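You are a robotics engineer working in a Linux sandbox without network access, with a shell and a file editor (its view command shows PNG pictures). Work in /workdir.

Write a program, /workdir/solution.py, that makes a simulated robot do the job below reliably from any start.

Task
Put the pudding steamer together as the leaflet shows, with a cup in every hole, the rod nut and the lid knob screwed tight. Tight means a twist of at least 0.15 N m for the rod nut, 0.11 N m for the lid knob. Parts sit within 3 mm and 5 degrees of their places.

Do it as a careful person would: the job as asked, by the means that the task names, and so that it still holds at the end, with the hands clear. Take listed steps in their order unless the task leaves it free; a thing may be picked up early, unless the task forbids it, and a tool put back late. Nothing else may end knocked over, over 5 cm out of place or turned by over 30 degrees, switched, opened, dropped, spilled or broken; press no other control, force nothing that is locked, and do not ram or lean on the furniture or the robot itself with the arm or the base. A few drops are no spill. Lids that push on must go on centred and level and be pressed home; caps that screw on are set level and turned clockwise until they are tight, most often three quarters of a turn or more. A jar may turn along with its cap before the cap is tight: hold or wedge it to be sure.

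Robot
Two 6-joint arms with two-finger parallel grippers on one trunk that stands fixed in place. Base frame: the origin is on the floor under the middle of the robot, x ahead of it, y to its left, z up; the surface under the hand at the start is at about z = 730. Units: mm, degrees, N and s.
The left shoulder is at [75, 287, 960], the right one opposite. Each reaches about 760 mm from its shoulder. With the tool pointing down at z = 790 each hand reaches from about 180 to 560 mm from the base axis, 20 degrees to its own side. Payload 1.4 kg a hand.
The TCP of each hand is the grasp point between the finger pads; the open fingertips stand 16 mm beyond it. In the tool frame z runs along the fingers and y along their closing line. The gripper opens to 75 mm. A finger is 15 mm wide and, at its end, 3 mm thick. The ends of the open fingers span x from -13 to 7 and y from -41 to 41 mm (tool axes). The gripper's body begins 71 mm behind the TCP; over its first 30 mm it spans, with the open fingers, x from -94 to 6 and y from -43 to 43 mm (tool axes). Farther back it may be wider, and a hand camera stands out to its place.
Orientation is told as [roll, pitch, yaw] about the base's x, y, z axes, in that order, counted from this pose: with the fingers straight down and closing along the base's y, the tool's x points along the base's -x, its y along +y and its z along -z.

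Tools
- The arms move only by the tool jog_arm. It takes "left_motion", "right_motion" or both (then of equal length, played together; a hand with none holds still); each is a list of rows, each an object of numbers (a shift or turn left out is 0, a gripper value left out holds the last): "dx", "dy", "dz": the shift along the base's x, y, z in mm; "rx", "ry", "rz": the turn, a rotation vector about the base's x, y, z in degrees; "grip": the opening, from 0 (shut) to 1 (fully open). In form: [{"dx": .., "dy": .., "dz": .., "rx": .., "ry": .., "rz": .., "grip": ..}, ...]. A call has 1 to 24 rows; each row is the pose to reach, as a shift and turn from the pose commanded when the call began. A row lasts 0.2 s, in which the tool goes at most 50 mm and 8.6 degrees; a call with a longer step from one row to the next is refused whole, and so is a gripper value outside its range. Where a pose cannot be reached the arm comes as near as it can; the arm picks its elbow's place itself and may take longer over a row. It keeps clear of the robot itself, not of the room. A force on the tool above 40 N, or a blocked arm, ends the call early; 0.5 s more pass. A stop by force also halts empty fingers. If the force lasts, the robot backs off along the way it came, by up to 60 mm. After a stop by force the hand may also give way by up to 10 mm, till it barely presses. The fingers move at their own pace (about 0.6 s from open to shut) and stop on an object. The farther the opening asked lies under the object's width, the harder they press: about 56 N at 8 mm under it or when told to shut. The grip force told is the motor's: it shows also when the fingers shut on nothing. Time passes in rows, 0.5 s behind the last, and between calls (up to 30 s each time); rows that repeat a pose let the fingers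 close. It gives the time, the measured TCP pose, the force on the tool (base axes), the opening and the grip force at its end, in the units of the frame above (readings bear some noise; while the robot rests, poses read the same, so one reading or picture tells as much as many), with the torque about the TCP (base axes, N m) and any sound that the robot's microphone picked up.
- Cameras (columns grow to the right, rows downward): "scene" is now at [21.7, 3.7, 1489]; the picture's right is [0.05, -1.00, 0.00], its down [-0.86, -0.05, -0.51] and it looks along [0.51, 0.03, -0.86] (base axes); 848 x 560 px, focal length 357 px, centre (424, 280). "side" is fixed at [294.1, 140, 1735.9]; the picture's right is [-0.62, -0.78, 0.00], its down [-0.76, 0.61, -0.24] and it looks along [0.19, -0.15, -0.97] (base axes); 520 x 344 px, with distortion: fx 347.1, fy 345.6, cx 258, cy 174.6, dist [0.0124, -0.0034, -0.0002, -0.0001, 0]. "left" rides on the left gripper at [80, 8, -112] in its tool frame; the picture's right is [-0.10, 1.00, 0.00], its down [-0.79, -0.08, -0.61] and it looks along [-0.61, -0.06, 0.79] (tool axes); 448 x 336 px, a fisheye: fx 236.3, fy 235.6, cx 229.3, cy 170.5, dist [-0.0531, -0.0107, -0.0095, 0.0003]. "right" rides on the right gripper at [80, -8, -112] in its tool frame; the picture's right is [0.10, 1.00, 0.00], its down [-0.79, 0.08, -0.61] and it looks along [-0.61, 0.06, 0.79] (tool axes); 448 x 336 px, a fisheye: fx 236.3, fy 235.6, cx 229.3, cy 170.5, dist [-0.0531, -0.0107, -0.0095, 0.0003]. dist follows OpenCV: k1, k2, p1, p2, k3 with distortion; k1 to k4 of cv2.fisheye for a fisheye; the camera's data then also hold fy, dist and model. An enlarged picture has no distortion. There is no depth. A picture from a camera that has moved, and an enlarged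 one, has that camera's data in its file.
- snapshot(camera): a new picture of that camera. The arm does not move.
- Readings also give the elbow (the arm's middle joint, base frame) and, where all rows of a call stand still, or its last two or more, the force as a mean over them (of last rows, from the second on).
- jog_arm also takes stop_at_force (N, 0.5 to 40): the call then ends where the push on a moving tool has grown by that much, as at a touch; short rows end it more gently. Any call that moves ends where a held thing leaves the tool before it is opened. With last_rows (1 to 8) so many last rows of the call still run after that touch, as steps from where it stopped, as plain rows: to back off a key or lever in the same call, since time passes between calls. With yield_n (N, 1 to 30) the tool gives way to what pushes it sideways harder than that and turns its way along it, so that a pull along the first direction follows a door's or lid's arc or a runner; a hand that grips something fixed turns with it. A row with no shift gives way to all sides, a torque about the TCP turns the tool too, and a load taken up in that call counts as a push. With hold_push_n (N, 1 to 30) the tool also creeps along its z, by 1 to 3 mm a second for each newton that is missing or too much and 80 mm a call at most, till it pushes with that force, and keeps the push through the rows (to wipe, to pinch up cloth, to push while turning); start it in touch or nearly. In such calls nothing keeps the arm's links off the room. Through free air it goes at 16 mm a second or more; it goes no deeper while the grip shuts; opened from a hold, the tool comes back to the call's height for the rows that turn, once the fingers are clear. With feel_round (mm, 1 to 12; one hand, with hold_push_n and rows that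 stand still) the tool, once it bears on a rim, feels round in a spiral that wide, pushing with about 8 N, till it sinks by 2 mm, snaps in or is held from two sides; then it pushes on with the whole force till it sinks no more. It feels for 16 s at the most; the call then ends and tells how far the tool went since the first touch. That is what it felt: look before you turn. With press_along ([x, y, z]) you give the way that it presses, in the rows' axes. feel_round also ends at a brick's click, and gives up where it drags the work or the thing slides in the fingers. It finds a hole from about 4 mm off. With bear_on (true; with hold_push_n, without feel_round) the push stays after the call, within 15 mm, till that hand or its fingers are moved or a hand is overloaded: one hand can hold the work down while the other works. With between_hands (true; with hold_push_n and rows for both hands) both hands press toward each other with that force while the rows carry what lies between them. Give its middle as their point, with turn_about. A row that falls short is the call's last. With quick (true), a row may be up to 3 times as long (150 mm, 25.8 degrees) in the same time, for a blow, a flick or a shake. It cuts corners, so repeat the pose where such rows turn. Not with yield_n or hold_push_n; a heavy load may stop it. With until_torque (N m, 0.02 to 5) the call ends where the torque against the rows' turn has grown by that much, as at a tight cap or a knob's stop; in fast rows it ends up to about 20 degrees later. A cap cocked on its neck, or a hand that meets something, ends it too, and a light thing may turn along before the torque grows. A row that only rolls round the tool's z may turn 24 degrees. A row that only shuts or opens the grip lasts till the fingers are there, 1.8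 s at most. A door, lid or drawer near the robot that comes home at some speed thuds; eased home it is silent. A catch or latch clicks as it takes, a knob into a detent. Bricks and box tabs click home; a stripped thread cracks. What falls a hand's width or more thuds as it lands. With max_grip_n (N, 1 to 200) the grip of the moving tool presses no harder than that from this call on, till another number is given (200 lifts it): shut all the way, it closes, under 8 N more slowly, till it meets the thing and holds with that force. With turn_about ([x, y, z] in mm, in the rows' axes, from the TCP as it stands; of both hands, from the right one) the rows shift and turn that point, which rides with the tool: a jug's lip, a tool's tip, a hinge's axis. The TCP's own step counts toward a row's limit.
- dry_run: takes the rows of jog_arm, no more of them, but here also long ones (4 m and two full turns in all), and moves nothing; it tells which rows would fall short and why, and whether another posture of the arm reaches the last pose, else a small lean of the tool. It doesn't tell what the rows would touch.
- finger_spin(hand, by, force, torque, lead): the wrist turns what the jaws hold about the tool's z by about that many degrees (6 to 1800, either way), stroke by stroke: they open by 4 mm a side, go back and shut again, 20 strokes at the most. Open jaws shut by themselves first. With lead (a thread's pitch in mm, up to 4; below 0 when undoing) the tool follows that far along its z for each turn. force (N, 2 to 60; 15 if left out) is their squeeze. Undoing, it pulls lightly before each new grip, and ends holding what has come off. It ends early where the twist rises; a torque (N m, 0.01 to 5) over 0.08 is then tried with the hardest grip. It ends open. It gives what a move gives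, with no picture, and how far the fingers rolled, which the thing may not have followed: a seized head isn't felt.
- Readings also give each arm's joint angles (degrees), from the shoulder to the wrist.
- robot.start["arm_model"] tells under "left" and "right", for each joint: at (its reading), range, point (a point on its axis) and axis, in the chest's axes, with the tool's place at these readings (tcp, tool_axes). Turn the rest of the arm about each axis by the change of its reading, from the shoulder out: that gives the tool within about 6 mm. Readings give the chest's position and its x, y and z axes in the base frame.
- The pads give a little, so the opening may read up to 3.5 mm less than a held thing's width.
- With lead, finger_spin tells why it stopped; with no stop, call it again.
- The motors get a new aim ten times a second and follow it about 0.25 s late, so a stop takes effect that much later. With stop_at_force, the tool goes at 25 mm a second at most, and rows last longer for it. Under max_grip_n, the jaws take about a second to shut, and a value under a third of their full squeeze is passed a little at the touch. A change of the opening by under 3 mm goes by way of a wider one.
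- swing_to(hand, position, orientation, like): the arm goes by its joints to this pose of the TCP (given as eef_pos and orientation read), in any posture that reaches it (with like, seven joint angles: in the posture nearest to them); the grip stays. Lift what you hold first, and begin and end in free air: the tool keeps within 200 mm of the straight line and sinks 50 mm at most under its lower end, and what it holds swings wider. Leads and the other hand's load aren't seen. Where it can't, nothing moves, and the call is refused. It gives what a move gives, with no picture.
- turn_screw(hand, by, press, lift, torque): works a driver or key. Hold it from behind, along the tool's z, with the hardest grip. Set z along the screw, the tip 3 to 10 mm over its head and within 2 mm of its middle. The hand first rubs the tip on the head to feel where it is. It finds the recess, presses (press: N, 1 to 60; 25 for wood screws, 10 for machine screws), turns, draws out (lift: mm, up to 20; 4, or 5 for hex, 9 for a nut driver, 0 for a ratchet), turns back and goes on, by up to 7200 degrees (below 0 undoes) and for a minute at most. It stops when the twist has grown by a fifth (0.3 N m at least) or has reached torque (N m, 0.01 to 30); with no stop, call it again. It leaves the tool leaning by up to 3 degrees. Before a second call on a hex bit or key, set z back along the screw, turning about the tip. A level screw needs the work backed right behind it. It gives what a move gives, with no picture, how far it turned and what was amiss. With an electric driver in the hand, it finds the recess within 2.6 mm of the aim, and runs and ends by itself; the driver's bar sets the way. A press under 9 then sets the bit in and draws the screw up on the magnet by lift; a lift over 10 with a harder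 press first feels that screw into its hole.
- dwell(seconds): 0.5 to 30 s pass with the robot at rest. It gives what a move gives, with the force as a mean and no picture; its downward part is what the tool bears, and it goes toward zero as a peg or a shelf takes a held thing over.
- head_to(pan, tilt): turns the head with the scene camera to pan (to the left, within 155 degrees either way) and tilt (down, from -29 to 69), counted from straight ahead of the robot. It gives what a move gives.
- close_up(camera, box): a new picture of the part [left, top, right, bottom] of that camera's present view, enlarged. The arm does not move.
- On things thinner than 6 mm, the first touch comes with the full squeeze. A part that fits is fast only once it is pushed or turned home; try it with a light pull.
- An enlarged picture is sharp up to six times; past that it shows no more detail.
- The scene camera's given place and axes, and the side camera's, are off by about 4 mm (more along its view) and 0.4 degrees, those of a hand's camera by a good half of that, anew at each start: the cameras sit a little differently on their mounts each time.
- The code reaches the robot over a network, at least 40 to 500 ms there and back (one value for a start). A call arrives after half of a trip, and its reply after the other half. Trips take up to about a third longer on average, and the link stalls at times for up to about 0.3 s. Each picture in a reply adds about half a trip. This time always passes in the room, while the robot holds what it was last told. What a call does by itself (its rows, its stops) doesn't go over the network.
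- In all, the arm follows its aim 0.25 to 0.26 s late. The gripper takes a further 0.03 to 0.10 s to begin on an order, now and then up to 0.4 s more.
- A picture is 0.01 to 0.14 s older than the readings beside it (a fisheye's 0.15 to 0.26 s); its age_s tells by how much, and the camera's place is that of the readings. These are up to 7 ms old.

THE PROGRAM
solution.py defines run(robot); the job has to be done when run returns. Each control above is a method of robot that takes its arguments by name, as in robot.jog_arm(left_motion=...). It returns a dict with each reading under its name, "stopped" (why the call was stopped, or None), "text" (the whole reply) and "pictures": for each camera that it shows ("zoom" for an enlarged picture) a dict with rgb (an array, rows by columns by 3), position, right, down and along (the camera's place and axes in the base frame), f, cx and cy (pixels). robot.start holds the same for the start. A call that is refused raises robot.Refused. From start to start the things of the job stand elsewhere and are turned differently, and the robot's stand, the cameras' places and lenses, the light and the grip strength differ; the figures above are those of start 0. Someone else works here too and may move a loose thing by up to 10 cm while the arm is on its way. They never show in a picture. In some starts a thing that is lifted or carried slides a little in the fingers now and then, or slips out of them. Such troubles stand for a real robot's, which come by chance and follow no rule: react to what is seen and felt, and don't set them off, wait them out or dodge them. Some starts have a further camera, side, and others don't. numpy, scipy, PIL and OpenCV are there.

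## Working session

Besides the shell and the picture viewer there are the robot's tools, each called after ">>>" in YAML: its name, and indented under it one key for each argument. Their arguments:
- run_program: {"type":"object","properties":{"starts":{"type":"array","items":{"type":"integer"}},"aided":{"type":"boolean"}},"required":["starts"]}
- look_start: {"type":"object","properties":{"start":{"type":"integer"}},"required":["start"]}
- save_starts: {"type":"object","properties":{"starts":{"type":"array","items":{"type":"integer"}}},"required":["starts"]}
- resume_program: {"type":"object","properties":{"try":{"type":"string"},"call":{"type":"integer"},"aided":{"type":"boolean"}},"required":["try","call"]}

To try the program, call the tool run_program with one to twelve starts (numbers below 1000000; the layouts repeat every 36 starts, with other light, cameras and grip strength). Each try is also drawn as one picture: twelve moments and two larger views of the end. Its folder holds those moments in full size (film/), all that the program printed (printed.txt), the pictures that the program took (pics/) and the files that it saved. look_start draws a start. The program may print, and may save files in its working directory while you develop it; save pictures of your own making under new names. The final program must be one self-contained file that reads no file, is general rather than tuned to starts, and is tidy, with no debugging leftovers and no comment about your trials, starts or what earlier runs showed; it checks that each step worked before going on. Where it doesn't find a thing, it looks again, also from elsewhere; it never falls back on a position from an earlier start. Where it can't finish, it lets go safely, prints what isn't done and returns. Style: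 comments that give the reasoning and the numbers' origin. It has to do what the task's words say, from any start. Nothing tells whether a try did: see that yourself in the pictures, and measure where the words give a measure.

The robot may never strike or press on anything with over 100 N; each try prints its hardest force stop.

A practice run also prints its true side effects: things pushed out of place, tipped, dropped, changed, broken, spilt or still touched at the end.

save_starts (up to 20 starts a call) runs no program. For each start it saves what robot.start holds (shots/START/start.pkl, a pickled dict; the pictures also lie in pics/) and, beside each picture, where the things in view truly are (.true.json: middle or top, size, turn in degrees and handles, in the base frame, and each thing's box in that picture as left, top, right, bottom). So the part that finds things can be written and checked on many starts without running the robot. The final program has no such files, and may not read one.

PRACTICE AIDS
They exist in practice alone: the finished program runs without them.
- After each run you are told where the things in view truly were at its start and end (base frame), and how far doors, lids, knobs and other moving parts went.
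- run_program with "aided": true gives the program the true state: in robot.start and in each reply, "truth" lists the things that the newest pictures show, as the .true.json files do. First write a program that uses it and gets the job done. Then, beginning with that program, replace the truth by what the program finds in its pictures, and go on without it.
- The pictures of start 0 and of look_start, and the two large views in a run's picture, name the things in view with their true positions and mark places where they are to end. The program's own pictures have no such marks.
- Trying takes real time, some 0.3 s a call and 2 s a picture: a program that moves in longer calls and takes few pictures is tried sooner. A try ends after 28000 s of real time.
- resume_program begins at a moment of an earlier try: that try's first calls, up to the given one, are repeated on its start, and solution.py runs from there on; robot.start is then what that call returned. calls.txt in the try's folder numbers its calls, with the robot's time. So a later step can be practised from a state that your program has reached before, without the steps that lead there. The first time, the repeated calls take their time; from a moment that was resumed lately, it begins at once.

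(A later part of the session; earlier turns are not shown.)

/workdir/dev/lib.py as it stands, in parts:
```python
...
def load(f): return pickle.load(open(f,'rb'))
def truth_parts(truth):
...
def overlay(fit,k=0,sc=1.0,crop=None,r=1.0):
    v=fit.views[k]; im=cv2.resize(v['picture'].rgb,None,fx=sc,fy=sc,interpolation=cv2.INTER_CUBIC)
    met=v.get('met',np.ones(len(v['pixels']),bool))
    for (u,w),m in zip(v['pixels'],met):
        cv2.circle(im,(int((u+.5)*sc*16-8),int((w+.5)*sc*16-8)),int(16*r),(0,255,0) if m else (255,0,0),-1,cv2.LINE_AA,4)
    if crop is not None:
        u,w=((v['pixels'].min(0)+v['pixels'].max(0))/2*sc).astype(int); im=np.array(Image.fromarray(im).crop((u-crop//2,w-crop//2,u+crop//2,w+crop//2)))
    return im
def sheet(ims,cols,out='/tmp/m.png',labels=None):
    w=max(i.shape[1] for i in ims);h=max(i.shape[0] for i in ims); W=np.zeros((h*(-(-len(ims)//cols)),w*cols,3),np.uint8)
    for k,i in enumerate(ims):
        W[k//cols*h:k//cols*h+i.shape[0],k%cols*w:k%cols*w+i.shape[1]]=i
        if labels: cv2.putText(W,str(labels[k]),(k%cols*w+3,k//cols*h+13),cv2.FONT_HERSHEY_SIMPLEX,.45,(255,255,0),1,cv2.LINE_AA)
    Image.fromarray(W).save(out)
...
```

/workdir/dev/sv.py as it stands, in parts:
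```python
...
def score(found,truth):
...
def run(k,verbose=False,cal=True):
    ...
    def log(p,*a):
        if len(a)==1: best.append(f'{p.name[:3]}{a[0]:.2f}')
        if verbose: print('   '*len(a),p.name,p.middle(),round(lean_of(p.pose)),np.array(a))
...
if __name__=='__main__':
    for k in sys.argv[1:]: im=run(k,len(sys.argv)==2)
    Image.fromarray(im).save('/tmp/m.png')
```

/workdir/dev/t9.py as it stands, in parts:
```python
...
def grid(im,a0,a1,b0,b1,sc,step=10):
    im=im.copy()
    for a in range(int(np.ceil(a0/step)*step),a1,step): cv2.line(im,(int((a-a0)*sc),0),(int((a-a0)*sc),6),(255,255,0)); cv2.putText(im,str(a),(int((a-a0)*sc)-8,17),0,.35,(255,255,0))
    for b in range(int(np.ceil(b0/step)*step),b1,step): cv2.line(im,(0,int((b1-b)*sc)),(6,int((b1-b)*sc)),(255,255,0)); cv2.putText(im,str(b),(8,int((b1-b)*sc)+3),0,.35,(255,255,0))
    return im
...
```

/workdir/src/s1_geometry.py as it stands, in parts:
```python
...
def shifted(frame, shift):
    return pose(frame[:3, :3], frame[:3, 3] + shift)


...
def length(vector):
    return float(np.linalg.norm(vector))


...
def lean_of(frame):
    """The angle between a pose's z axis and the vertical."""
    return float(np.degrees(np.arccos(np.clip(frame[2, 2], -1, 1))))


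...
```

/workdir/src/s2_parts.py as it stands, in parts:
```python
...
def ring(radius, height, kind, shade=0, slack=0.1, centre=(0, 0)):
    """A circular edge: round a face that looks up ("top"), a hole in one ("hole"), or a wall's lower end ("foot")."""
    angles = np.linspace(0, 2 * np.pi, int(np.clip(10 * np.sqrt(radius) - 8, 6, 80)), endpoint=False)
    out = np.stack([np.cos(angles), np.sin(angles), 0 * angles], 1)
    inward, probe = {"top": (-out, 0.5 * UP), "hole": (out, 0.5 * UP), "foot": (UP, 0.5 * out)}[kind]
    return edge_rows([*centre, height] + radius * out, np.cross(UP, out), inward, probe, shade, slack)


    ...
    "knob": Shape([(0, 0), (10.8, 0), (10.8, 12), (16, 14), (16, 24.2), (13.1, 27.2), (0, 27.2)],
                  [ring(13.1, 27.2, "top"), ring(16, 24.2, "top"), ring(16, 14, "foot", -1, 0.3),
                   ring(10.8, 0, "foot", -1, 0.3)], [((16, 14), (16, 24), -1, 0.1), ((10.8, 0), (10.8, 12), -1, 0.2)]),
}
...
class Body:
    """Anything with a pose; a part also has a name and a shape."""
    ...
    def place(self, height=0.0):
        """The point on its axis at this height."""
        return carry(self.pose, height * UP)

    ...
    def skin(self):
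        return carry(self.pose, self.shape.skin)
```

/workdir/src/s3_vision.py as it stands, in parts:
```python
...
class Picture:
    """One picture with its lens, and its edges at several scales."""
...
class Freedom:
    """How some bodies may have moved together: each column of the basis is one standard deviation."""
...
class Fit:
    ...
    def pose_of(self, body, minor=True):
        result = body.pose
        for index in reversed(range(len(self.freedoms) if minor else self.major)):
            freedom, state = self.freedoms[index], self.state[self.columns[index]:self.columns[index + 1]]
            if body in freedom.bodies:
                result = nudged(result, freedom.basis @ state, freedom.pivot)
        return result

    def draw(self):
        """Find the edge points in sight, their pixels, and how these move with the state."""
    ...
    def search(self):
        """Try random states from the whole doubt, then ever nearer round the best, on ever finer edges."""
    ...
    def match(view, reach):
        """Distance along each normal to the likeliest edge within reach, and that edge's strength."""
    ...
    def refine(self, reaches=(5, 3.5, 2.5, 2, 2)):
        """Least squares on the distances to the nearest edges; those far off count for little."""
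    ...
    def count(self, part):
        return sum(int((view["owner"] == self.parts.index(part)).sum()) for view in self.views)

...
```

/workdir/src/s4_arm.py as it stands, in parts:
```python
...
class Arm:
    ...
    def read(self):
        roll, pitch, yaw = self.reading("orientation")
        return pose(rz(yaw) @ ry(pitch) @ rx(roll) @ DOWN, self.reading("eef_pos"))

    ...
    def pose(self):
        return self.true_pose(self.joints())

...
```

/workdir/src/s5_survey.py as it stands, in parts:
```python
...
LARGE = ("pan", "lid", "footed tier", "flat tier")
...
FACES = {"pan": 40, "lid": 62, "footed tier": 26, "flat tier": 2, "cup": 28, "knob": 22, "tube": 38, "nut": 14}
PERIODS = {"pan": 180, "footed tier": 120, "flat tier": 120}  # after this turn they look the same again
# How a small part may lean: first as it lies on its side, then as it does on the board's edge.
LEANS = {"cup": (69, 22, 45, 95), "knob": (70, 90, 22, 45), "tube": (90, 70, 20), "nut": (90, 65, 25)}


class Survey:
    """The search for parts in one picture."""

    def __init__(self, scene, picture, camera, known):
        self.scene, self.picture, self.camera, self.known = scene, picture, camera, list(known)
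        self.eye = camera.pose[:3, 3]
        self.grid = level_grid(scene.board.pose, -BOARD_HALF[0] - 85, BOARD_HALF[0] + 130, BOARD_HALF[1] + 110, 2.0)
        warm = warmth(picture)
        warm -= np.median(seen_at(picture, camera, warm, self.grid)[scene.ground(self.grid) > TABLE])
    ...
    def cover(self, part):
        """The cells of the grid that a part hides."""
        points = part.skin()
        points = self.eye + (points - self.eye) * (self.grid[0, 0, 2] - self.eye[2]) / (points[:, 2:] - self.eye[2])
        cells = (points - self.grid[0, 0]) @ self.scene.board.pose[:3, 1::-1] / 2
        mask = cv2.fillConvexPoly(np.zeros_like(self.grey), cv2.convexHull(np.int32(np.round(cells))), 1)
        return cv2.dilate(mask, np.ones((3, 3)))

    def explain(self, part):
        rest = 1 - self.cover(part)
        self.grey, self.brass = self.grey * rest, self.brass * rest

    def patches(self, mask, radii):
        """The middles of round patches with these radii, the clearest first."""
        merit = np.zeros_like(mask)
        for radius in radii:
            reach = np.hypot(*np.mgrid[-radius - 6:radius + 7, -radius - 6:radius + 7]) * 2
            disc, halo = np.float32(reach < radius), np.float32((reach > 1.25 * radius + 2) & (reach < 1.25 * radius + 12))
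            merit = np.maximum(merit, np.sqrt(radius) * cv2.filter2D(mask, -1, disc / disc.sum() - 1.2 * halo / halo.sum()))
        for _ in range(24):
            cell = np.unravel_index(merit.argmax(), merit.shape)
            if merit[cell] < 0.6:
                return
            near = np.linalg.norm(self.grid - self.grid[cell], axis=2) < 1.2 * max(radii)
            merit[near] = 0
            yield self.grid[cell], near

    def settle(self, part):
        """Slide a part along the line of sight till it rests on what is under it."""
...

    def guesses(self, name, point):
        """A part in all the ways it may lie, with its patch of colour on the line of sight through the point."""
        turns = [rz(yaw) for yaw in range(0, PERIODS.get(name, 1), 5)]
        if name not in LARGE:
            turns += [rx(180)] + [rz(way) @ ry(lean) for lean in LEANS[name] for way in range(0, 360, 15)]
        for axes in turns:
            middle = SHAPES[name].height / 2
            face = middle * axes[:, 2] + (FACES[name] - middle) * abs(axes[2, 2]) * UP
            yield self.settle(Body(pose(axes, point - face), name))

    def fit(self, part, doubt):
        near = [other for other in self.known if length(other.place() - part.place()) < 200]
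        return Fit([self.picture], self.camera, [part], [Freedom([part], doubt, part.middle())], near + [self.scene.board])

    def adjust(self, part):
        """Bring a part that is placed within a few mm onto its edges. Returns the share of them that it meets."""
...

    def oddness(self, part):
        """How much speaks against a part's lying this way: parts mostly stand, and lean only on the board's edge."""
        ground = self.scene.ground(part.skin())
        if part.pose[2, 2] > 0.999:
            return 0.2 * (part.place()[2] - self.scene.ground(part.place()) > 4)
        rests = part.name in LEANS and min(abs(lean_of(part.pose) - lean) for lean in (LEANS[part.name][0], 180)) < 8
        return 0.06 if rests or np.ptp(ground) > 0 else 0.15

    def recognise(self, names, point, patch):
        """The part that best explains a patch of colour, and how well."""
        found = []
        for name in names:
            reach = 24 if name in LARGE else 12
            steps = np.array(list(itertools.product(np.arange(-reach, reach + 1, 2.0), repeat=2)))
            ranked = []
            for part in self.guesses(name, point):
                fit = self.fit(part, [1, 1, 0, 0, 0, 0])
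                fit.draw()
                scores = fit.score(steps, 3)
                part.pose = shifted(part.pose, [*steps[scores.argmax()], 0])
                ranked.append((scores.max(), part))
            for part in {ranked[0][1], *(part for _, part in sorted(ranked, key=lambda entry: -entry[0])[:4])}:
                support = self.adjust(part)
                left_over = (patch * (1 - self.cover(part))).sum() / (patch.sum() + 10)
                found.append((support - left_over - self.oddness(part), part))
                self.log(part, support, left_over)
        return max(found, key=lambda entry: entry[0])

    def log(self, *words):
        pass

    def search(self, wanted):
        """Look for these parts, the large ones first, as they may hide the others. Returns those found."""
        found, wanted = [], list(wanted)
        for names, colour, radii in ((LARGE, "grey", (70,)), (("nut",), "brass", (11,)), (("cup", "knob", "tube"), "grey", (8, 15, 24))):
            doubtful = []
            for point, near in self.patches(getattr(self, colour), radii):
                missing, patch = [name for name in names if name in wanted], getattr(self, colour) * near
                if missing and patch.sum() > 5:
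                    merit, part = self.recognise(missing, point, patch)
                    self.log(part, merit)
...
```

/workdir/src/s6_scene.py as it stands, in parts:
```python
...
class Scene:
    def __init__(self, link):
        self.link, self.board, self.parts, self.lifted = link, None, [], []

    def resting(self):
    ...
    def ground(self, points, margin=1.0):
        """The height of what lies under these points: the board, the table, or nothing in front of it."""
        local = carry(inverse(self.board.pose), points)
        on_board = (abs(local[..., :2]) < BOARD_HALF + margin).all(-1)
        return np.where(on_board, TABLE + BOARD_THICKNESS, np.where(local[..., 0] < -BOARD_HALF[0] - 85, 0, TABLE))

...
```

View /tmp/m.png

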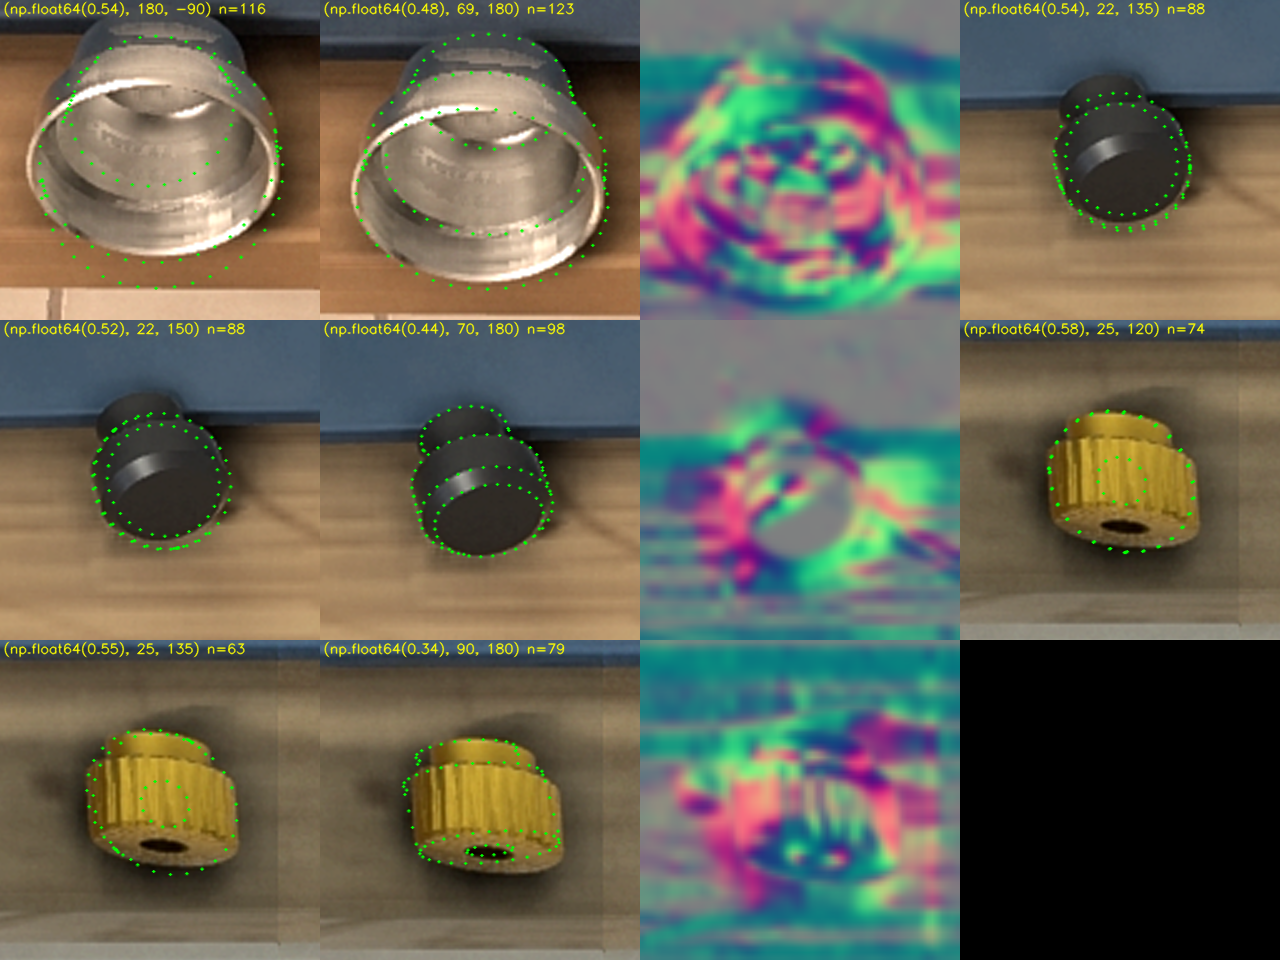

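```bash
cd /workdir/dev; python - <<'E'
p='/workdir/src/s5_survey.py'; s=open(p).read()
a=s.index('    def guesses'); b=s.index('    def fit(')
s=s[:a]+'''    def guesses(self, name, point, lean):
        """A part with this lean, turned every way, its patch of colour on the line of sight through the point."""
        period = 360 if lean % 180 else PERIODS.get(name, 1)
        for way in range(0, period, 5 if name in LARGE else 15):
            axes, middle = rz(way) @ ry(lean), SHAPES[name].height / 2
            face = middle * axes[:, 2] + (FACES[name] - middle) * abs(axes[2, 2]) * UP
            yield self.settle(Body(pose(axes, point - face), name))

'''+s[b:]
a=s.index('    def recognise'); b=s.index('    def log(')
s=s[:a]+'''    def recognise(self, names, point, patch):
        """The part that best explains a patch of colour, and how well. Coarse edges pick the likeliest turns
        for each lean, and only a fit to the fine edges can tell the leans and the parts apart."""
        found = []
        for name in names:
            steps = np.array(list(itertools.product(np.linspace(-12, 12, 17) * (2 if name in LARGE else 1), repeat=2)))
            for lean in (0, *LEANS.get(name, ())):
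                ranked = []
                for part in self.guesses(name, point, lean):
                    fit = self.fit(part, [1, 1, 0, 0, 0, 0])
                    fit.draw()
                    scores = fit.score(steps, 3 if name in LARGE else 2, 0.3)
                    part.pose = shifted(part.pose, [*steps[scores.argmax()], 0])
                    ranked.append((scores.max(), part))
                for _, part in sorted(ranked, key=lambda entry: -entry[0])[:3]:
                    support = self.adjust(part)
                    left_over = (patch * (1 - self.cover(part))).sum() / (patch.sum() + 10)
                    found.append((support - left_over - self.oddness(part), part))
                    self.log(part, support, left_over)
        return max(found, key=lambda entry: entry[0])

'''+s[b:]
s=s.replace('''LEANS = {"cup": (69, 22, 45, 95), "knob": (70, 90, 22, 45), "tube": (90, 70, 20), "nut": (90, 65, 25)}''','''LEANS = {"cup": (69, 180, 22, 45, 95), "knob": (70, 180, 90, 22), "tube": (90, 70), "nut": (90, 180, 25)}''')
open(p,'w').write(s)
E
python sv.py 36 37 39 40 44 46 > /tmp/o1 & python sv.py 48 50 51 52 53 55 > /tmp/o2; wait; cat /tmp/o1 /tmp/o2 | cut -c1-260
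```

```text
36 27s [-5.11  5.15] rms 1.2 pan0.81 lid0.86 fla0.88 foo0.97 nut0.82 cup0.88 cup0.89 cup0.93 cup0.84 cup0.91 cup0.84 kno0.20 kno0.76 tub0.21 tub-0.07 tub0.08 tub0.07 tub-0.05 tub-0.07 tub0.12 tub0.48 tub0.74
       nut[ 2.6  -1.27  0.13] lean 2/0
37 23s [5.78 6.42] rms 0.9 pan0.76 lid0.92 fla0.87 foo0.83 nut0.97 cup0.86 cup0.88 cup0.86 cup0.86 cup0.87 cup0.83 kno0.82 tub0.16 tub-0.08 tub-0.18 tub0.32 tub-0.05 tub0.04 tub0.15 tub-0.11 tub0.72
       footed tier[-0.62 -0.71  0.52] lean 9/9; cup[ 0.14 -0.33 -0.26] lean 22/23; lid[ 2.49  0.95 -1.  ] lean 0/0
39 25s [ 0.39 -5.67] rms 0.7 lid0.90 pan0.79 fla0.86 foo0.96 nut0.87 cup0.84 cup0.79 cup0.89 cup0.89 cup0.86 kno0.84 cup0.82 tub0.25 tub0.34 tub-0.16 tub0.00 tub0.23 tub0.21 tub-0.14 tub0.02 tub0.21 tub0.14 tub0.09 tub0.08 tub0.38 tub-0.15 tub0.37 tub-0.12 tub
       cup[ 0.24 -0.29  0.68] lean 70/70
40 27s [-2.1   2.02] rms 1.4 pan0.79 lid0.90 fla0.82 foo0.96 nut0.87 cup0.91 cup0.87 cup0.82 cup0.85 cup0.86 cup0.83 kno0.86 tub0.06 tub0.19 tub-0.07 tub-0.03 tub0.33 tub-0.10 tub-0.01 tub0.09 tub0.15 tub0.05 tub0.16 tub-0.03 tub0.22 tub0.74
       flat tier[2.47 0.04 0.  ] lean 0/0; cup[-1.84 -0.57 -0.12] lean 23/23
44 25s [5.21 2.85] rms 1.7 pan0.82 lid0.56 foo0.95 fla0.87 lid0.41 lid0.32 lid0.21 lid0.10 lid0.18 lid-0.03 lid-0.16 lid0.18 lid0.03 lid0.19 lid-0.14 lid0.22 lid0.10 lid0.29 lid-0.12 lid0.12 lid0.17 lid-0.26 lid-0.07 lid-0.16 nut0.94 cup0.87 cup0.89 cup0.89 cu
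       flat tier[2.51 0.23 0.  ] lean 0/0; cup[ 0.   -0.8   0.47] lean 69/70; lid[-0.76  4.33 -1.  ] lean 0/0
46 30s [-3.4   4.25] rms 1.1 lid0.85 pan0.74 fla0.85 foo0.90 nut0.80 cup0.81 cup0.75 cup0.92 cup0.86 cup0.83 cup0.87 kno0.58 kno0.27 kno0.19 kno0.06 tub0.18 tub0.36 kno0.16 kno0.06 tub0.67 kno-0.11 kno-0.03 kno0.08 kno-0.11 kno-0.16 kno0.01 kno-0.03 kno-0.20 k
       nut[0.01 0.   0.41] lean 90/90; knob[ 2.29 -2.94  2.2 ] lean 17/0
48 21s [2.4  0.62] rms 0.8 pan0.83 lid0.92 foo0.97 fla0.03 fla0.87 nut0.92 cup0.91 cup0.87 cup0.88 cup0.86 cup0.89 cup0.82 kno0.76 tub0.25 tub0.69
       cup[0.67 0.74 0.46] lean 69/70; cup[ 0.    0.11 -0.11] lean 23/24; lid[ 2.03  0.87 -1.  ] lean 0/0
50 21s [-4.01 11.6 ] rms 0.8 pan0.78 lid0.88 foo0.84 fla0.82 nut0.86 cup0.92 cup0.92 cup0.91 cup0.87 cup0.84 cup0.85 kno0.70 tub0.21 tub0.29 tub-0.12 tub0.08 tub0.03 tub0.14 tub0.73
       cup[ 0.1  -0.37  0.73] lean 21/22
51 22s [-1.93  2.24] rms 1.0 lid0.87 pan0.76 foo0.92 fla0.89 nut0.91 cup0.89 cup0.86 cup0.86 cup0.86 cup0.88 cup0.91 kno0.64 tub0.13 tub-0.14 tub-0.15 tub0.23 tub0.71
       nut[ 1.91 -1.06  0.22] lean 2/0; knob[ 1.02 -1.15 -0.14] lean 70/69
52 30s [-0.68  5.91] rms 1.2 foo0.90 fla0.84 lid0.92 pan0.39 pan0.71 nut0.94 cup0.85 cup0.86 cup0.94 cup0.90 cup0.83 cup0.77 kno0.82 tub-0.08 tub0.09 tub-0.05 tub-0.01 tub-0.05 tub0.25 tub0.18 tub0.04 tub-0.10 tub0.33 tub0.15 tub0.16 tub-0.09 tub0.16 tub-0.06 
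       MISSING tube[ 370. -257.  750.]; cup[ 0.32  0.8  -0.19] lean 23/24; cup[ 0.14 -0.06  0.67] lean 70/70; lid[ 2.97  0.5  -1.  ] lean 0/0
53 27s [ 5.64 -0.28] rms 1.9 lid0.93 fla0.88 foo0.91 pan0.75 nut0.93 cup0.96 cup0.86 cup0.85 cup0.86 cup0.86 cup0.83 kno0.78 tub-0.03 tub-0.12 tub0.07 tub0.03 tub-0.16 tub0.01 tub0.31 tub0.21 tub0.12 tub-0.01 tub-0.15 tub0.80
       tube[-3.47  0.88  0.  ] lean 0/0; flat tier[-1.59 -1.28  0.  ] lean 0/0; cup[-2.    0.49  0.75] lean 70/70; lid[ 3.26 -0.49 -1.  ] lean 0/0; knob[-2.05 -0.11 -0.4 ] lean 0/0
55 27s [-1.35 -4.65] rms 0.5 pan0.77 lid0.88 fla0.85 foo0.90 nut0.92 cup0.85 cup0.82 cup0.85 cup0.87 cup0.90 cup0.28 kno0.85 cup0.78 tub0.17 tub-0.06 tub0.33 tub0.03 tub0.06 tub0.30 tub0.27 tub0.11 tub0.29 tub0.05 tub0.73
       cup[ 0.23 -0.45  0.41] lean 69/70
```

```bash
cd /workdir/dev; cat > a.py <<'E'
from lib import *
import glob
ims=[];lab=[]
for k,n in ((52,'tube'),(39,'tube'),(46,'knob'),(44,'lid'),(53,'tube'),(55,'tube'),(46,'tube'),(50,'knob')):
    d=load(glob.glob(f'/workdir/runs/*_start{k}/survey.pkl')[0]); m=Picture(dict(d['mosaic'],rgb=d['mosaic']['rgb']*(130/d['mosaic']['rgb'].mean()))); m.rgb=np.uint8(m.rgb.clip(0,255)); cam=Body(m.pose)
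    p=[t for t in truth_parts(d['truth']) if t.name==n][0]
    for dd in (6,2): f=Fit([m],cam,[p],[Freedom([p],[dd,dd,0,0,0,0],p.middle())]).search().refine(); p.pose=f.pose_of(p)
    ims.append(overlay(f,0,1 if n=='lid' else 2.5,320)); lab.append(f'{k} {n} {f.support(p):.2f}')
sheet(ims,4,labels=lab)
E
rm -f /tmp/m.png; python a.py
```

```text
(no output)
```

View /tmp/m.png

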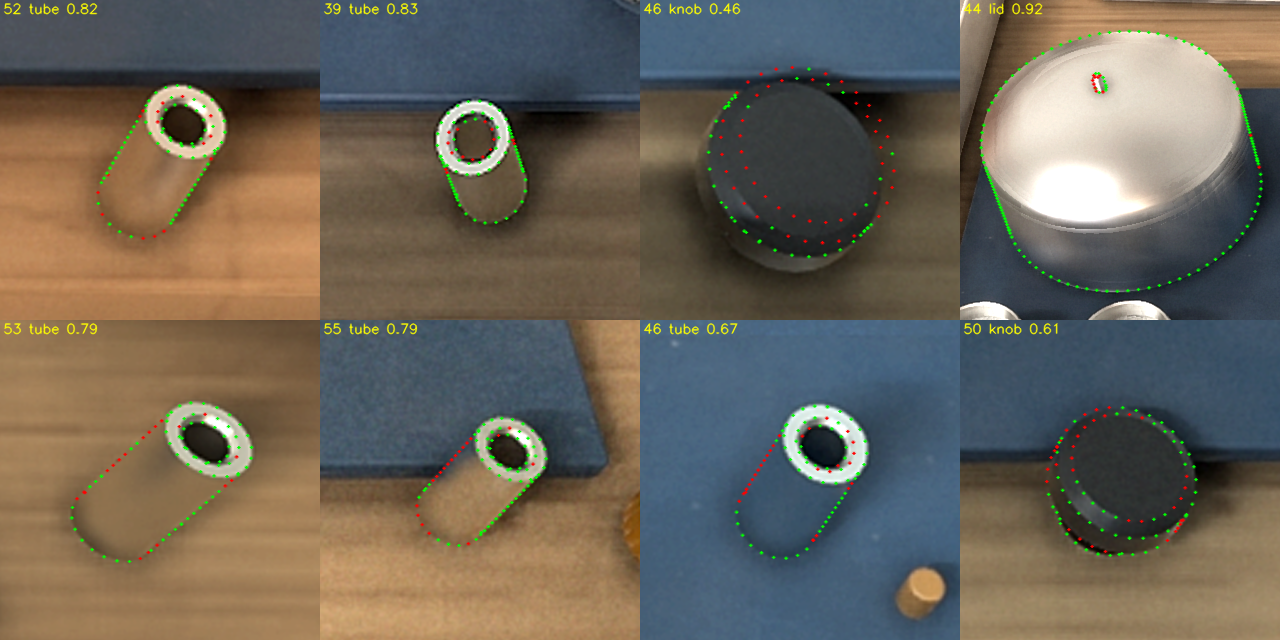

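```bash
cd /workdir/dev; python - <<'E'
p='/workdir/src/s5_survey.py'; s=open(p).read()
a=s.index('    def oddness'); 
s=s[:a]+'''    def oddness(self, part):
        """How much speaks against a part's lying this way: parts mostly stand, and lean only on the board's edge."""
        odd = 0.25 * any(length(part.middle() - place) < 20 for name, place in self.scene.ruled_out if name == part.name)
        if part.pose[2, 2] > 0.9999:
            return odd + 0.2 * (part.place()[2] - self.scene.ground(part.place()) > 4)
        if part.name in LARGE:
            return odd + 0.06
        if min(abs(lean_of(part.pose) - lean) for lean in LEANS[part.name][:2]) < 8:
            return odd + 0.06
        base = 2 * part.shape.outline[1, 0]  # with one side of this on the board, it leans the least
        propped = np.ptp(self.scene.ground(part.skin())) > 0 and lean_of(part.pose) > np.degrees(np.arcsin(BOARD_THICKNESS / base)) - 4
        return odd + (0.06 if propped else 0.3)

    def ranked(self, name, point, lean, reach):
        """Guesses near a point by how well they meet the coarse edges, each at its two best places."""
        steps = np.array(list(itertools.product(np.arange(-reach, reach + 1, 3.0 if name in LARGE else 1.5), repeat=2)))
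        found = []
        for part in self.guesses(name, point, lean):
            fit = self.fit(part, [1, 1, 0, 0, 0, 0])
            fit.draw()
            scores = fit.score(steps, 3 if name in LARGE else 2, 0.3) * min(1, fit.count(part) / 40)
            for _ in range(2):
                best = scores.argmax()
                found.append((scores[best], Body(shifted(part.pose, [*steps[best], 0]), name)))
                scores[np.linalg.norm(steps - steps[best], axis=1) < 3.5] = 0
        return sorted(found, key=lambda entry: -entry[0])

    def recognise(self, names, point, patch):
        """The part that best explains a patch of colour, and how well. Only a fit to the fine edges
        can tell the parts and their leans apart."""
        found = []
        for name in names:
            for lean in (0, *LEANS.get(name, ())):
                for _, part in self.ranked(name, point, lean, 24 if name in LARGE else 12)[:3]:
                    support = self.adjust(part)
                    left_over = (patch * (1 - self.cover(part))).sum() / (patch.sum() + 10)
                    found.append((support - left_over - self.oddness(part), part))
        return max(found, key=lambda entry: entry[0])

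    def candidates(self, names, colour, radii, wanted):
        """What patches of colour may be; then, by edges alone, upright parts that are still wanted."""
        for point, near in self.patches(getattr(self, colour), radii):
            missing, patch = [name for name in names if name in wanted], getattr(self, colour) * near
            if missing and patch.sum() > 5:
                yield self.recognise(missing, point, patch)
        for name in names:
            if name in wanted and name not in PERIODS:
                found = [self.ranked(name, point, 0, 24)[0] for point in self.grid[12::24, 12::24].reshape(-1, 3)]
                for _, part in sorted(found, key=lambda entry: -entry[0])[:12]:
                    yield self.adjust(part) - self.oddness(part) - 0.05, part

    def log(self, *words):
        pass

    def search(self, wanted):
        """Look for these parts, the large ones first, as they may hide the others. Returns those found.
        A part meets 65 to 95 % of its edges; other things rarely meet half of them by chance."""
        found, wanted = [], list(wanted)
        for group in ((LARGE, "grey", (70,)), (("nut",), "brass", (11,)), (("cup", "knob", "tube"), "grey", (8, 15, 24))):
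            doubtful = []
            for merit, part in self.candidates(*group, wanted):
                self.log(part, merit)
                if merit > 0.65:
                    self.accept(part, wanted, found)
                elif merit > 0.45:
                    doubtful.append((merit, part))
            for _, part in sorted(doubtful, key=lambda entry: -entry[0]):
                self.accept(part, wanted, found)
        return found

    def accept(self, part, wanted, found):
        if part.name in wanted and not any(overlap(part, other) for other in self.known):
            wanted.remove(part.name)
            found.append(part)
            self.known.append(part)
            self.explain(part)
'''
s=s.replace('''LEANS = {"cup": (69, 180, 22, 45, 95), "knob": (70, 180, 90, 22), "tube": (90, 70), "nut": (90, 180, 25)}''','''LEANS = {"cup": (69, 180, 22, 45, 95), "knob": (70, 180, 90, 40), "tube": (90, 70), "nut": (90, 180, 50)}''')
s=s.replace("for _ in range(24):\n            cell","for _ in range(14):\n            cell")
s=s.replace('''class Survey:''','''def overlap(part, other):
    """Whether two parts that lie loose would be in each other."""
    return length(part.middle() - other.middle()) < 0.7 * (part.shape.radius + other.shape.radius)


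class Survey:''')
open(p,'w').write(s)
p='/workdir/src/s6_scene.py'; s=open(p).read()
s=s.replace("self.lifted = link, None, [], []","self.lifted = link, None, [], []\n        self.ruled_out = []")
open(p,'w').write(s)
s=open('sv.py').read()
s=s.replace("if len(a)==1: best.append","if a[0]>.4: best.append")
s=s.replace("im=run(k,len(sys.argv)==2)","im=run(k,False,not os.environ.get('NOCAL'))")
open('sv.py','w').write(s)
E
python sv.py 36 37 39 40 44 46 > /tmp/o1 & python sv.py 48 50 51 52 53 55 > /tmp/o2; wait; cat /tmp/o1 /tmp/o2 | cut -c1-200
```

```text
36 29s [-5.11  5.17] rms 1.2 pan0.81 lid0.86 fla0.88 foo0.97 nut0.81 cup0.88 cup0.91 cup0.92 cup0.87 cup0.91 cup0.84 kno0.76 tub0.69 tub0.69
       nut[ 2.49 -1.19 -0.15] lean 0/0
37 23s [5.85 6.43] rms 0.9 pan0.76 lid0.92 fla0.87 foo0.83 nut0.96 cup0.86 cup0.88 cup0.86 cup0.86 cup0.87 cup0.84 kno0.82 tub0.67 tub0.43 tub0.76
       footed tier[-0.69 -0.71  0.52] lean 9/9; cup[ 0.07 -0.33 -0.27] lean 22/23; lid[ 2.42  0.95 -1.  ] lean 0/0
39 26s [ 0.48 -5.66] rms 0.7 lid0.89 pan0.79 fla0.86 foo0.96 nut0.87 cup0.84 cup0.79 cup0.89 cup0.89 cup0.86 kno0.84 cup0.82 tub0.77 tub0.40 tub0.89 tub0.41 tub0.43 tub0.40
       cup[ 0.24 -0.3   0.68] lean 70/70
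40 27s [-2.1   2.02] rms 1.4 pan0.79 lid0.89 fla0.82 foo0.96 nut0.89 cup0.91 cup0.87 cup0.82 cup0.85 cup0.86 cup0.83 kno0.86 tub0.69 tub0.81 tub0.62 tub0.49
       flat tier[2.47 0.04 0.  ] lean 0/0; cup[-1.84 -0.57 -0.12] lean 23/23
44 27s [5.44 2.85] rms 1.2 pan0.82 lid0.57 foo0.95 fla0.87 lid0.40 lid0.87 lid0.87 lid0.58 lid0.56 lid0.41 lid0.46 lid0.46 lid0.42 nut0.96 cup0.87 cup0.82 cup0.89 cup0.92 cup0.87 cup0.84 kno0.79 tub0.
       flat tier[2.31 0.22 0.  ] lean 0/0; cup[-0.23 -0.8   0.47] lean 69/70
46 33s [-3.38  4.26] rms 1.2 lid0.85 pan0.74 fla0.85 foo0.90 nut0.80 cup0.80 cup0.75 cup0.88 cup0.86 cup0.83 cup0.87 kno0.46 kno0.44 kno0.42 kno0.42 kno0.44 kno0.47 tub0.62
       nut[ 0.   -0.    0.41] lean 90/90; knob[ 2.72 -3.4  -0.4 ] lean 0/0
48 26s [2.41 0.62] rms 0.8 pan0.83 lid0.92 foo0.97 fla0.87 nut0.92 cup0.89 cup0.87 cup0.86 cup0.86 cup0.90 cup0.82 kno0.76 tub0.69
       cup[0.66 0.74 0.46] lean 69/70; cup[ 0.    0.11 -0.11] lean 23/24; lid[ 2.05  0.88 -1.  ] lean 0/0
50 26s [-4.   11.61] rms 0.8 pan0.78 lid0.88 foo0.83 fla0.82 nut0.86 cup0.92 cup0.92 cup0.88 cup0.84 cup0.84 cup0.85 kno0.71 tub0.73
       cup[ 0.1  -0.37  0.72] lean 21/22
51 29s [-1.93  2.23] rms 1.0 lid0.87 pan0.77 foo0.92 fla0.89 nut0.90 cup0.91 cup0.87 cup0.86 cup0.86 cup0.88 cup0.91 kno0.64 tub0.71 kno0.53
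       nut[ 2.06 -0.93 -0.15] lean 0/0; knob[ 1.02 -1.14 -0.14] lean 70/69
52 25s [-0.68  5.85] rms 1.2 foo0.90 fla0.84 lid0.91 pan0.71 nut0.94 cup0.85 cup0.86 cup0.89 cup0.87 cup0.83 cup0.77 kno0.82 tub0.78 tub0.89 tub0.71
       cup[ 0.33  0.86 -0.19] lean 23/24; cup[0.15 0.   0.67] lean 70/70; lid[ 2.98  0.55 -1.  ] lean 0/0
53 28s [ 5.59 -0.32] rms 1.9 lid0.93 fla0.88 foo0.91 pan0.75 nut0.90 cup0.88 cup0.86 cup0.85 cup0.86 cup0.86 cup0.83 kno0.78 tub0.75
       tube[-3.44  0.9   0.  ] lean 0/0; flat tier[-1.57 -1.26  0.  ] lean 0/0; cup[-1.98  0.51  0.75] lean 70/70; lid[ 3.26 -0.48 -1.  ] lean 0/0; knob[-2.02 -0.1  -0.4 ] lean 0/0
55 28s [-1.32 -4.68] rms 0.4 pan0.77 lid0.88 fla0.85 foo0.90 nut0.87 cup0.85 cup0.82 cup0.85 cup0.87 cup0.90 kno0.85 cup0.79 tub0.70
       cup[ 0.2  -0.42  0.4 ] lean 69/70
```

```bash
cd /workdir/dev; cat > a.py <<'E'
from lib import *
import glob
ims=[];lab=[]
for k in (46,50,51,36):
    d=load(glob.glob(f'/workdir/runs/*_start{k}/survey.pkl')[0]); m=Picture(dict(d['mosaic'],rgb=d['mosaic']['rgb']*(130/d['mosaic']['rgb'].mean()))); m.rgb=np.uint8(m.rgb.clip(0,255)); cam=Body(m.pose)
    T=truth_parts(d['truth']); p=[t for t in T if t.name=='knob'][0]
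    if p.tilt>5: continue
    best=[]
    p0=p.pose
    for dx in np.arange(-9,9,1.5):
        for dy in np.arange(-6,13,1.5):
            p.pose=shifted(p0,[dx,dy,0]); f=Fit([m],cam,[p],[Freedom([p],[1,1,0,0,0,0],p.middle())]).refine((3,2,2)); best.append((f.support(p),f.pose_of(p),f.score(np.zeros((1,2)),1)[0],f.score(np.zeros((1,2)),1,0)[0]))
    best.sort(key=lambda b:-b[0]); seen=[]
    for s,fr,a,b in best:
        if all(length(fr[:3,3]-q)>1.5 for q in seen) and len(seen)<4:
            seen.append(fr[:3,3]); p.pose=fr; f=Fit([m],cam,[p],[Freedom([p],[.1,.1,0,0,0,0],p.middle())]).refine((2,))
            im=overlay(f,0,3.5,320); ims.append(np.uint8(255*(im/255)**.6)); lab.append(f'{k} {s:.2f} {a:.2f} {b:.2f} {fr[:2,3]-p0[:2,3]}')
sheet(ims,4,labels=lab)
E
rm -f /tmp/m.png; python a.py
```

```text
(no output)
```

View /tmp/m.png

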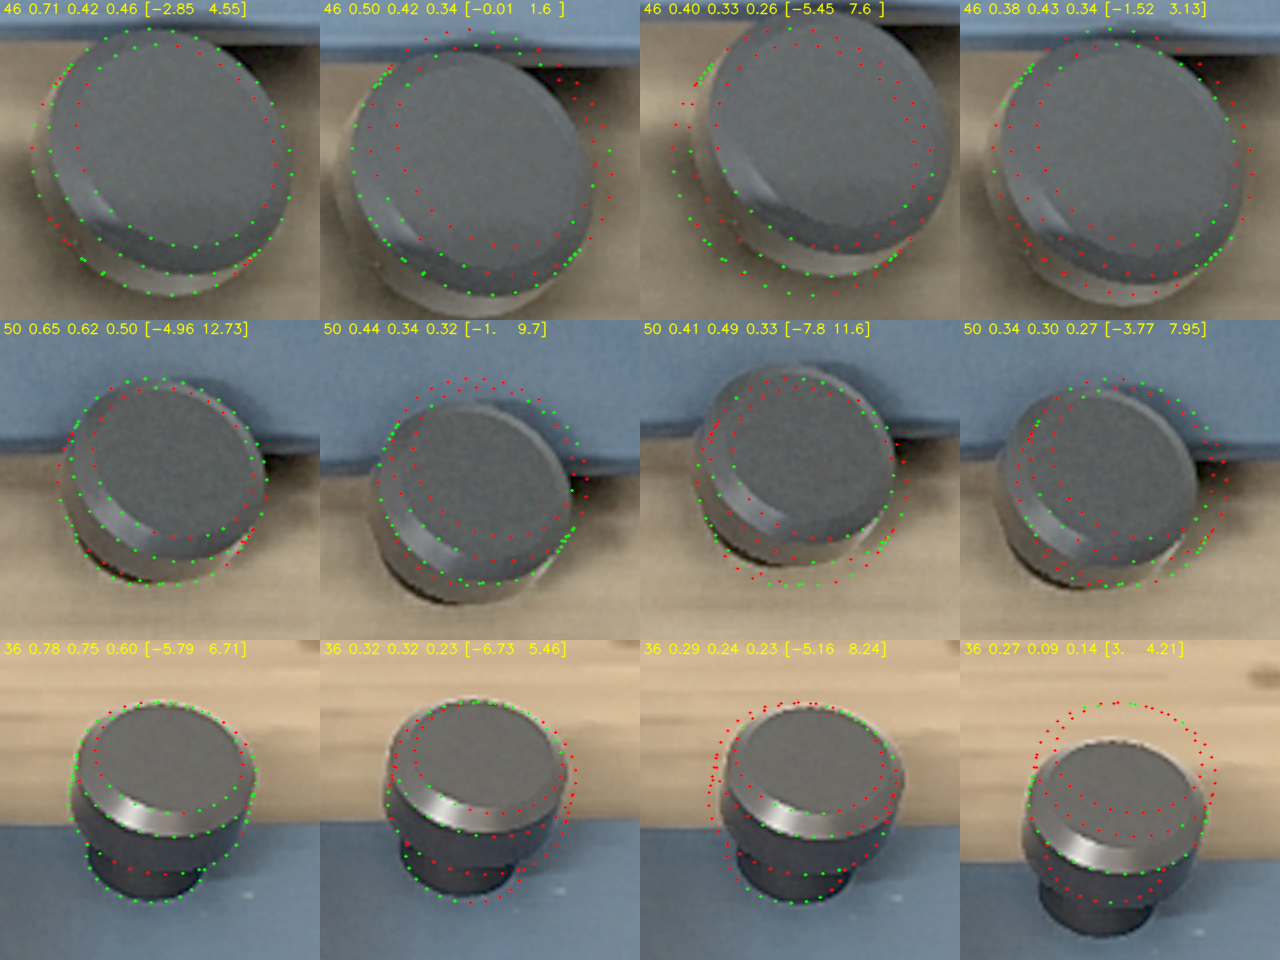

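```bash
cd /workdir/dev; python - <<'E'
p='/workdir/src/s2_parts.py'; s=open(p).read()
s=s.replace('''ring(16, 14, "foot", -1, 0.3),
                   ring(10.8, 0, "foot", -1, 0.3)], [((16, 14), (16, 24), -1, 0.1), ((10.8, 0), (10.8, 12), -1, 0.2)]),''','''ring(16, 14, "foot", 0, 0.3),
                   ring(10.8, 0, "foot", 0, 0.3)], [((16, 14), (16, 24), 0, 0.1), ((10.8, 0), (10.8, 12), 0, 0.2)]),''')
open(p,'w').write(s)
E
export NOCAL=1; python sv.py 36 37 39 40 44 46 > /tmp/o1 & python sv.py 48 50 51 52 53 55 > /tmp/o2; wait; cat /tmp/o1 /tmp/o2 | sed 's/pan0.*kno/kno/; s/lid0.*kno/kno/' | cut -c1-140
```

```text
36 25s [-5.34  3.45] rms 2.2 kno0.73 tub0.69 tub0.69
       pan[-0.65  1.91 -0.35] lean 0/0; tube[1.95 1.93 0.  ] lean 0/0; flat tier[1.59 2.83 0.  ] lean 0/0; nut[ 3.72  1.99 -0.15] lean 0/0; 
37 27s [9.44 8.25] rms 1.8 kno0.85 tub0.67 tub0.40 tub0.72
       MISSING pan[590. -70. 765.]; footed tier[-1.35 -1.02  0.76] lean 10/9; cup[-0.07  0.17 -0.26] lean 22/23; lid[ 4.61  1.59 -1.  ] lean
39 23s [ 1.17 -6.11] rms 1.4 kno0.85 cup0.82 tub0.78 tub0.40 tub0.95 tub0.43
       flat tier[ 1.39 -3.05  0.  ] lean 0/0; cup[-0.04  0.05  0.64] lean 70/70; knob[-0.02 -2.33 -0.4 ] lean 0/0
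40 36s [1.39 4.85] rms 2.8 kno0.84 tub0.70 tub0.59 tub0.70 tub0.51
       MISSING pan[540. -20. 765.]; tube[ 0.78 -4.06  0.  ] lean 0/0; flat tier[ 3.55 -3.25  0.  ] lean 0/0; cup[-2.76  1.34 -0.19] lean 23/
44 25s [6.31 3.83] rms 1.5 kno0.82 tub0.72
       flat tier[ 2.75 -0.68  0.  ] lean 0/0; cup[-0.3  -0.45  0.43] lean 69/70; lid[ 1.81  1.83 -1.  ] lean 0/0
46 24s [-2.83  5.09] rms 0.4 kno0.69 tub0.66
       nut[-0.06  0.06  0.41] lean 90/90
48 26s [1.41 2.1 ] rms 1.2 kno0.76 tub0.66
       cup[1.01 1.49 0.41] lean 69/70; cup[-0.07  0.04 -0.13] lean 23/24; lid[ 2.28  1.55 -1.  ] lean 0/0
50 41s [-7.32  7.62] rms 3.0 kno0.55 tub0.69
       MISSING pan[590.  30. 765.]; tube[0.77 4.01 0.  ] lean 0/0; MISSING flat tier[ 590. -192.  750.]; cup[1.21 0.   0.55] lean 21/22; lid
51 29s [0.36 1.95] rms 1.4 kno0.41
       tube[1.08 1.78 0.  ] lean 0/0; flat tier[1.21 1.81 0.  ] lean 0/0; nut[ 2.41  1.09 -0.15] lean 0/0; knob[ 1.78  0.34 -0.1 ] lean 70/6
52 28s [-3.02  6.15] rms 1.3 foo0.85 kno0.78 tub0.78 tub0.95 tub0.69
       cup[ 0.94 -0.34  0.43] lean 23/24; cup[ 1.1  -0.08  0.73] lean 70/70; knob[-1.66  1.81 -0.4 ] lean 0/0
53 31s [7.93 0.81] rms 2.4 kno0.81 tub0.75
       pan[ 0.48 -2.32 -0.35] lean 0/0; tube[-3.79  0.16  0.  ] lean 0/0; flat tier[-1.17 -2.09  0.  ] lean 0/0; cup[ 2.01  0.67 -0.35] lean
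55 16s [ 1.64 -5.04] rms 0.7 kno0.86 cup0.78 tub0.70
       cup[ 0.   -0.56  0.46] lean 69/70
```

```bash
cd /workdir; python - <<'E'
import re
for r in ('020','027'):
    print(r); out=[]
    for l in open(f'runs/{r}_start10/log.txt'):
        m=re.match(r"\s*(\d+) (\S+) miss \[(.*?)\] F \[(.*?)\] Tz (\S+) (\S+)(.*)",l)
        if m:
            y=re.findall(r"\('(\w+)[ ]?', (-?[\d.]+)",m[7]); ms=m[3].split(); 
            out.append(f"{m[2]} mz{ms[2]} myaw{ms[5]} Fz{m[4].split()[2]} T{m[5]} "+' '.join(f'{a[:2]}{b}' for a,b in y if a[:2] in('nu','fo','li','do')))
        elif 'seen' in l: out.append(l.strip()[:90])
    print('\n'.join(out if r=='020' else out[-14:]))
E
```

```text
020
grip mz0.1 myaw-0.0 Fz-0.1 T-0.05 fo-120.0
press mz-1.5 myaw-0.0 Fz11.0 T0.01 fo-120.0
a60 mz-1.6 myaw0.1 Fz7.5 T0.02 fo-120.0
a50 mz-1.6 myaw0.1 Fz7.1 T-0.02 fo-120.0
a40 mz-1.3 myaw0.1 Fz7.5 T0.02 fo-120.0
a30 mz-1.7 myaw0.2 Fz7.3 T0.04 fo-120.0
a20 mz-1.6 myaw0.3 Fz7.1 T0.01 fo-120.0
a10 mz-1.3 myaw-0.0 Fz9.4 T0.03 fo-120.0
a0 mz-1.7 myaw-0.0 Fz8.2 T-0.01 fo-120.0
a-10 mz-1.7 myaw0.4 Fz6.7 T0.00 fo-120.0
a-20 mz-2.0 myaw0.5 Fz6.9 T0.07 fo-120.0
a-30 mz-1.9 myaw0.8 Fz6.8 T0.06 fo-125.0
a-40 mz-1.9 myaw0.7 Fz7.8 T0.08 fo-133.0
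a-50 mz-2.1 myaw1.1 Fz7.1 T0.12 fo-142.0
a-60 mz-1.8 myaw1.3 Fz9.9 T0.09 fo-151.0
a-70 mz-1.8 myaw1.0 Fz7.7 T0.09 fo-161.0
relaxed mz-0.1 myaw0.2 Fz2.0 T-0.01 fo-161.0
575 seen 0 [0.4 3.2 2.4] -23.18 -31.25 gap -0.03 [('rod nut', [488.0, -119.0, 836.0], 150.
grip mz0.8 myaw-0.1 Fz-0.1 T0.01 fo-161.0
press mz-2.1 myaw-0.1 Fz17.4 T0.00 fo-161.0
a60 mz-2.1 myaw1.6 Fz18.7 T0.22 fo-161.0
a50 mz-2.0 myaw1.6 Fz18.9 T0.23 fo-170.0
a40 mz-1.8 myaw1.6 Fz18.3 T0.20 fo-179.0
a30 mz-1.8 myaw2.0 Fz17.5 T0.26 fo172.0
a20 mz-1.8 myaw1.8 Fz18.8 T0.17 fo163.0
a10 mz-1.9 myaw1.8 Fz19.0 T0.25 fo154.0
relaxed mz1.4 myaw0.1 Fz1.3 T0.08 fo154.0
589 seen 1 [-2.2 -1.7 2.4] -20.88 -23.52 gap 0.38 [('rod nut', [486.0, -124.0, 836.0], 95.
grip mz2.7 myaw-0.3 Fz1.2 T-0.04 fo154.0
press mz-3.2 myaw0.2 Fz24.8 T0.05 fo154.0
a60 mz-3.5 myaw2.8 Fz26.2 T0.38 fo152.0
a50 mz-3.6 myaw3.0 Fz26.0 T0.38 fo143.0
a40 mz-3.6 myaw3.0 Fz25.9 T0.45 fo137.0
a30 mz-3.7 myaw3.1 Fz26.1 T0.33 fo128.0
a20 mz-3.9 myaw3.1 Fz24.6 T0.39 fo119.0
a10 mz-3.9 myaw3.0 Fz26.0 T0.34 fo110.0
relaxed mz2.3 myaw0.1 Fz-0.2 T-0.03 fo109.0
604 seen 2 [-1.2 -2.6 2.4] -23.18 -29.39 gap 0.62 [('rod nut', [486.0, -124.0, 836.0], 41.
grip mz-0.3 myaw-0.1 Fz0.7 T0.04 fo110.0
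press mz-10.9 myaw-0.1 Fz30.7 T-0.04 fo110.0
a60 mz-12.4 myaw1.6 Fz29.2 T0.15 fo109.0
a50 mz-13.0 myaw2.7 Fz28.1 T0.27 fo109.0
a40 mz-12.4 myaw3.3 Fz30.0 T0.47 fo102.0
a30 mz-12.7 myaw3.4 Fz28.3 T0.39 fo93.0
a20 mz-13.1 myaw3.3 Fz28.2 T0.38 fo84.0
a10 mz-13.0 myaw3.1 Fz28.5 T0.40 fo74.0
relaxed mz-2.6 myaw0.2 Fz-1.3 T-0.01 fo74.0
618 seen 3 [-0.4 -2.2 2.4] -23.14 -34.15 gap 0.39 [('rod nut', [487.0, -124.0, 836.0], 3.0
027
922 seen 8 [486.8 -120.3 776.0] gap 1.32 [486.0 -122.0 776.0] [486.0 -122.0 865.0]
turned mz-2.2 myaw-0.0 Fz-0.6 T-0.01 do-136.0
931 seen 9 [487.0 -121.2 776.0] gap 0.84 [486.0 -122.0 776.0] [486.0 -122.0 864.0]
press mz0.8 myaw0.4 Fz13.9 T-0.05 do-135.0
a58 mz0.8 myaw0.6 Fz14.3 T0.02 do-135.0
a44 mz0.8 myaw0.3 Fz14.1 T0.07 do-135.0
a30 mz0.5 myaw0.5 Fz14.0 T0.04 do-135.0
a16 mz0.5 myaw0.3 Fz14.1 T0.07 do-135.0
a2 mz0.1 myaw0.6 Fz12.2 T0.05 do-135.0
a-12 mz0.3 myaw1.4 Fz15.9 T0.23 do-136.0
a-26 mz-0.0 myaw2.2 Fz13.7 T0.20 do-148.0
a-40 mz-0.2 myaw2.1 Fz13.2 T0.22 do-162.0
a-54 mz0.1 myaw2.2 Fz13.5 T0.25 do-176.0
949 seen 0 [486.7 -121.3 776.0] gap 0.62 [486.0 -122.0 776.0] [486.0 -122.0 864.0]
```

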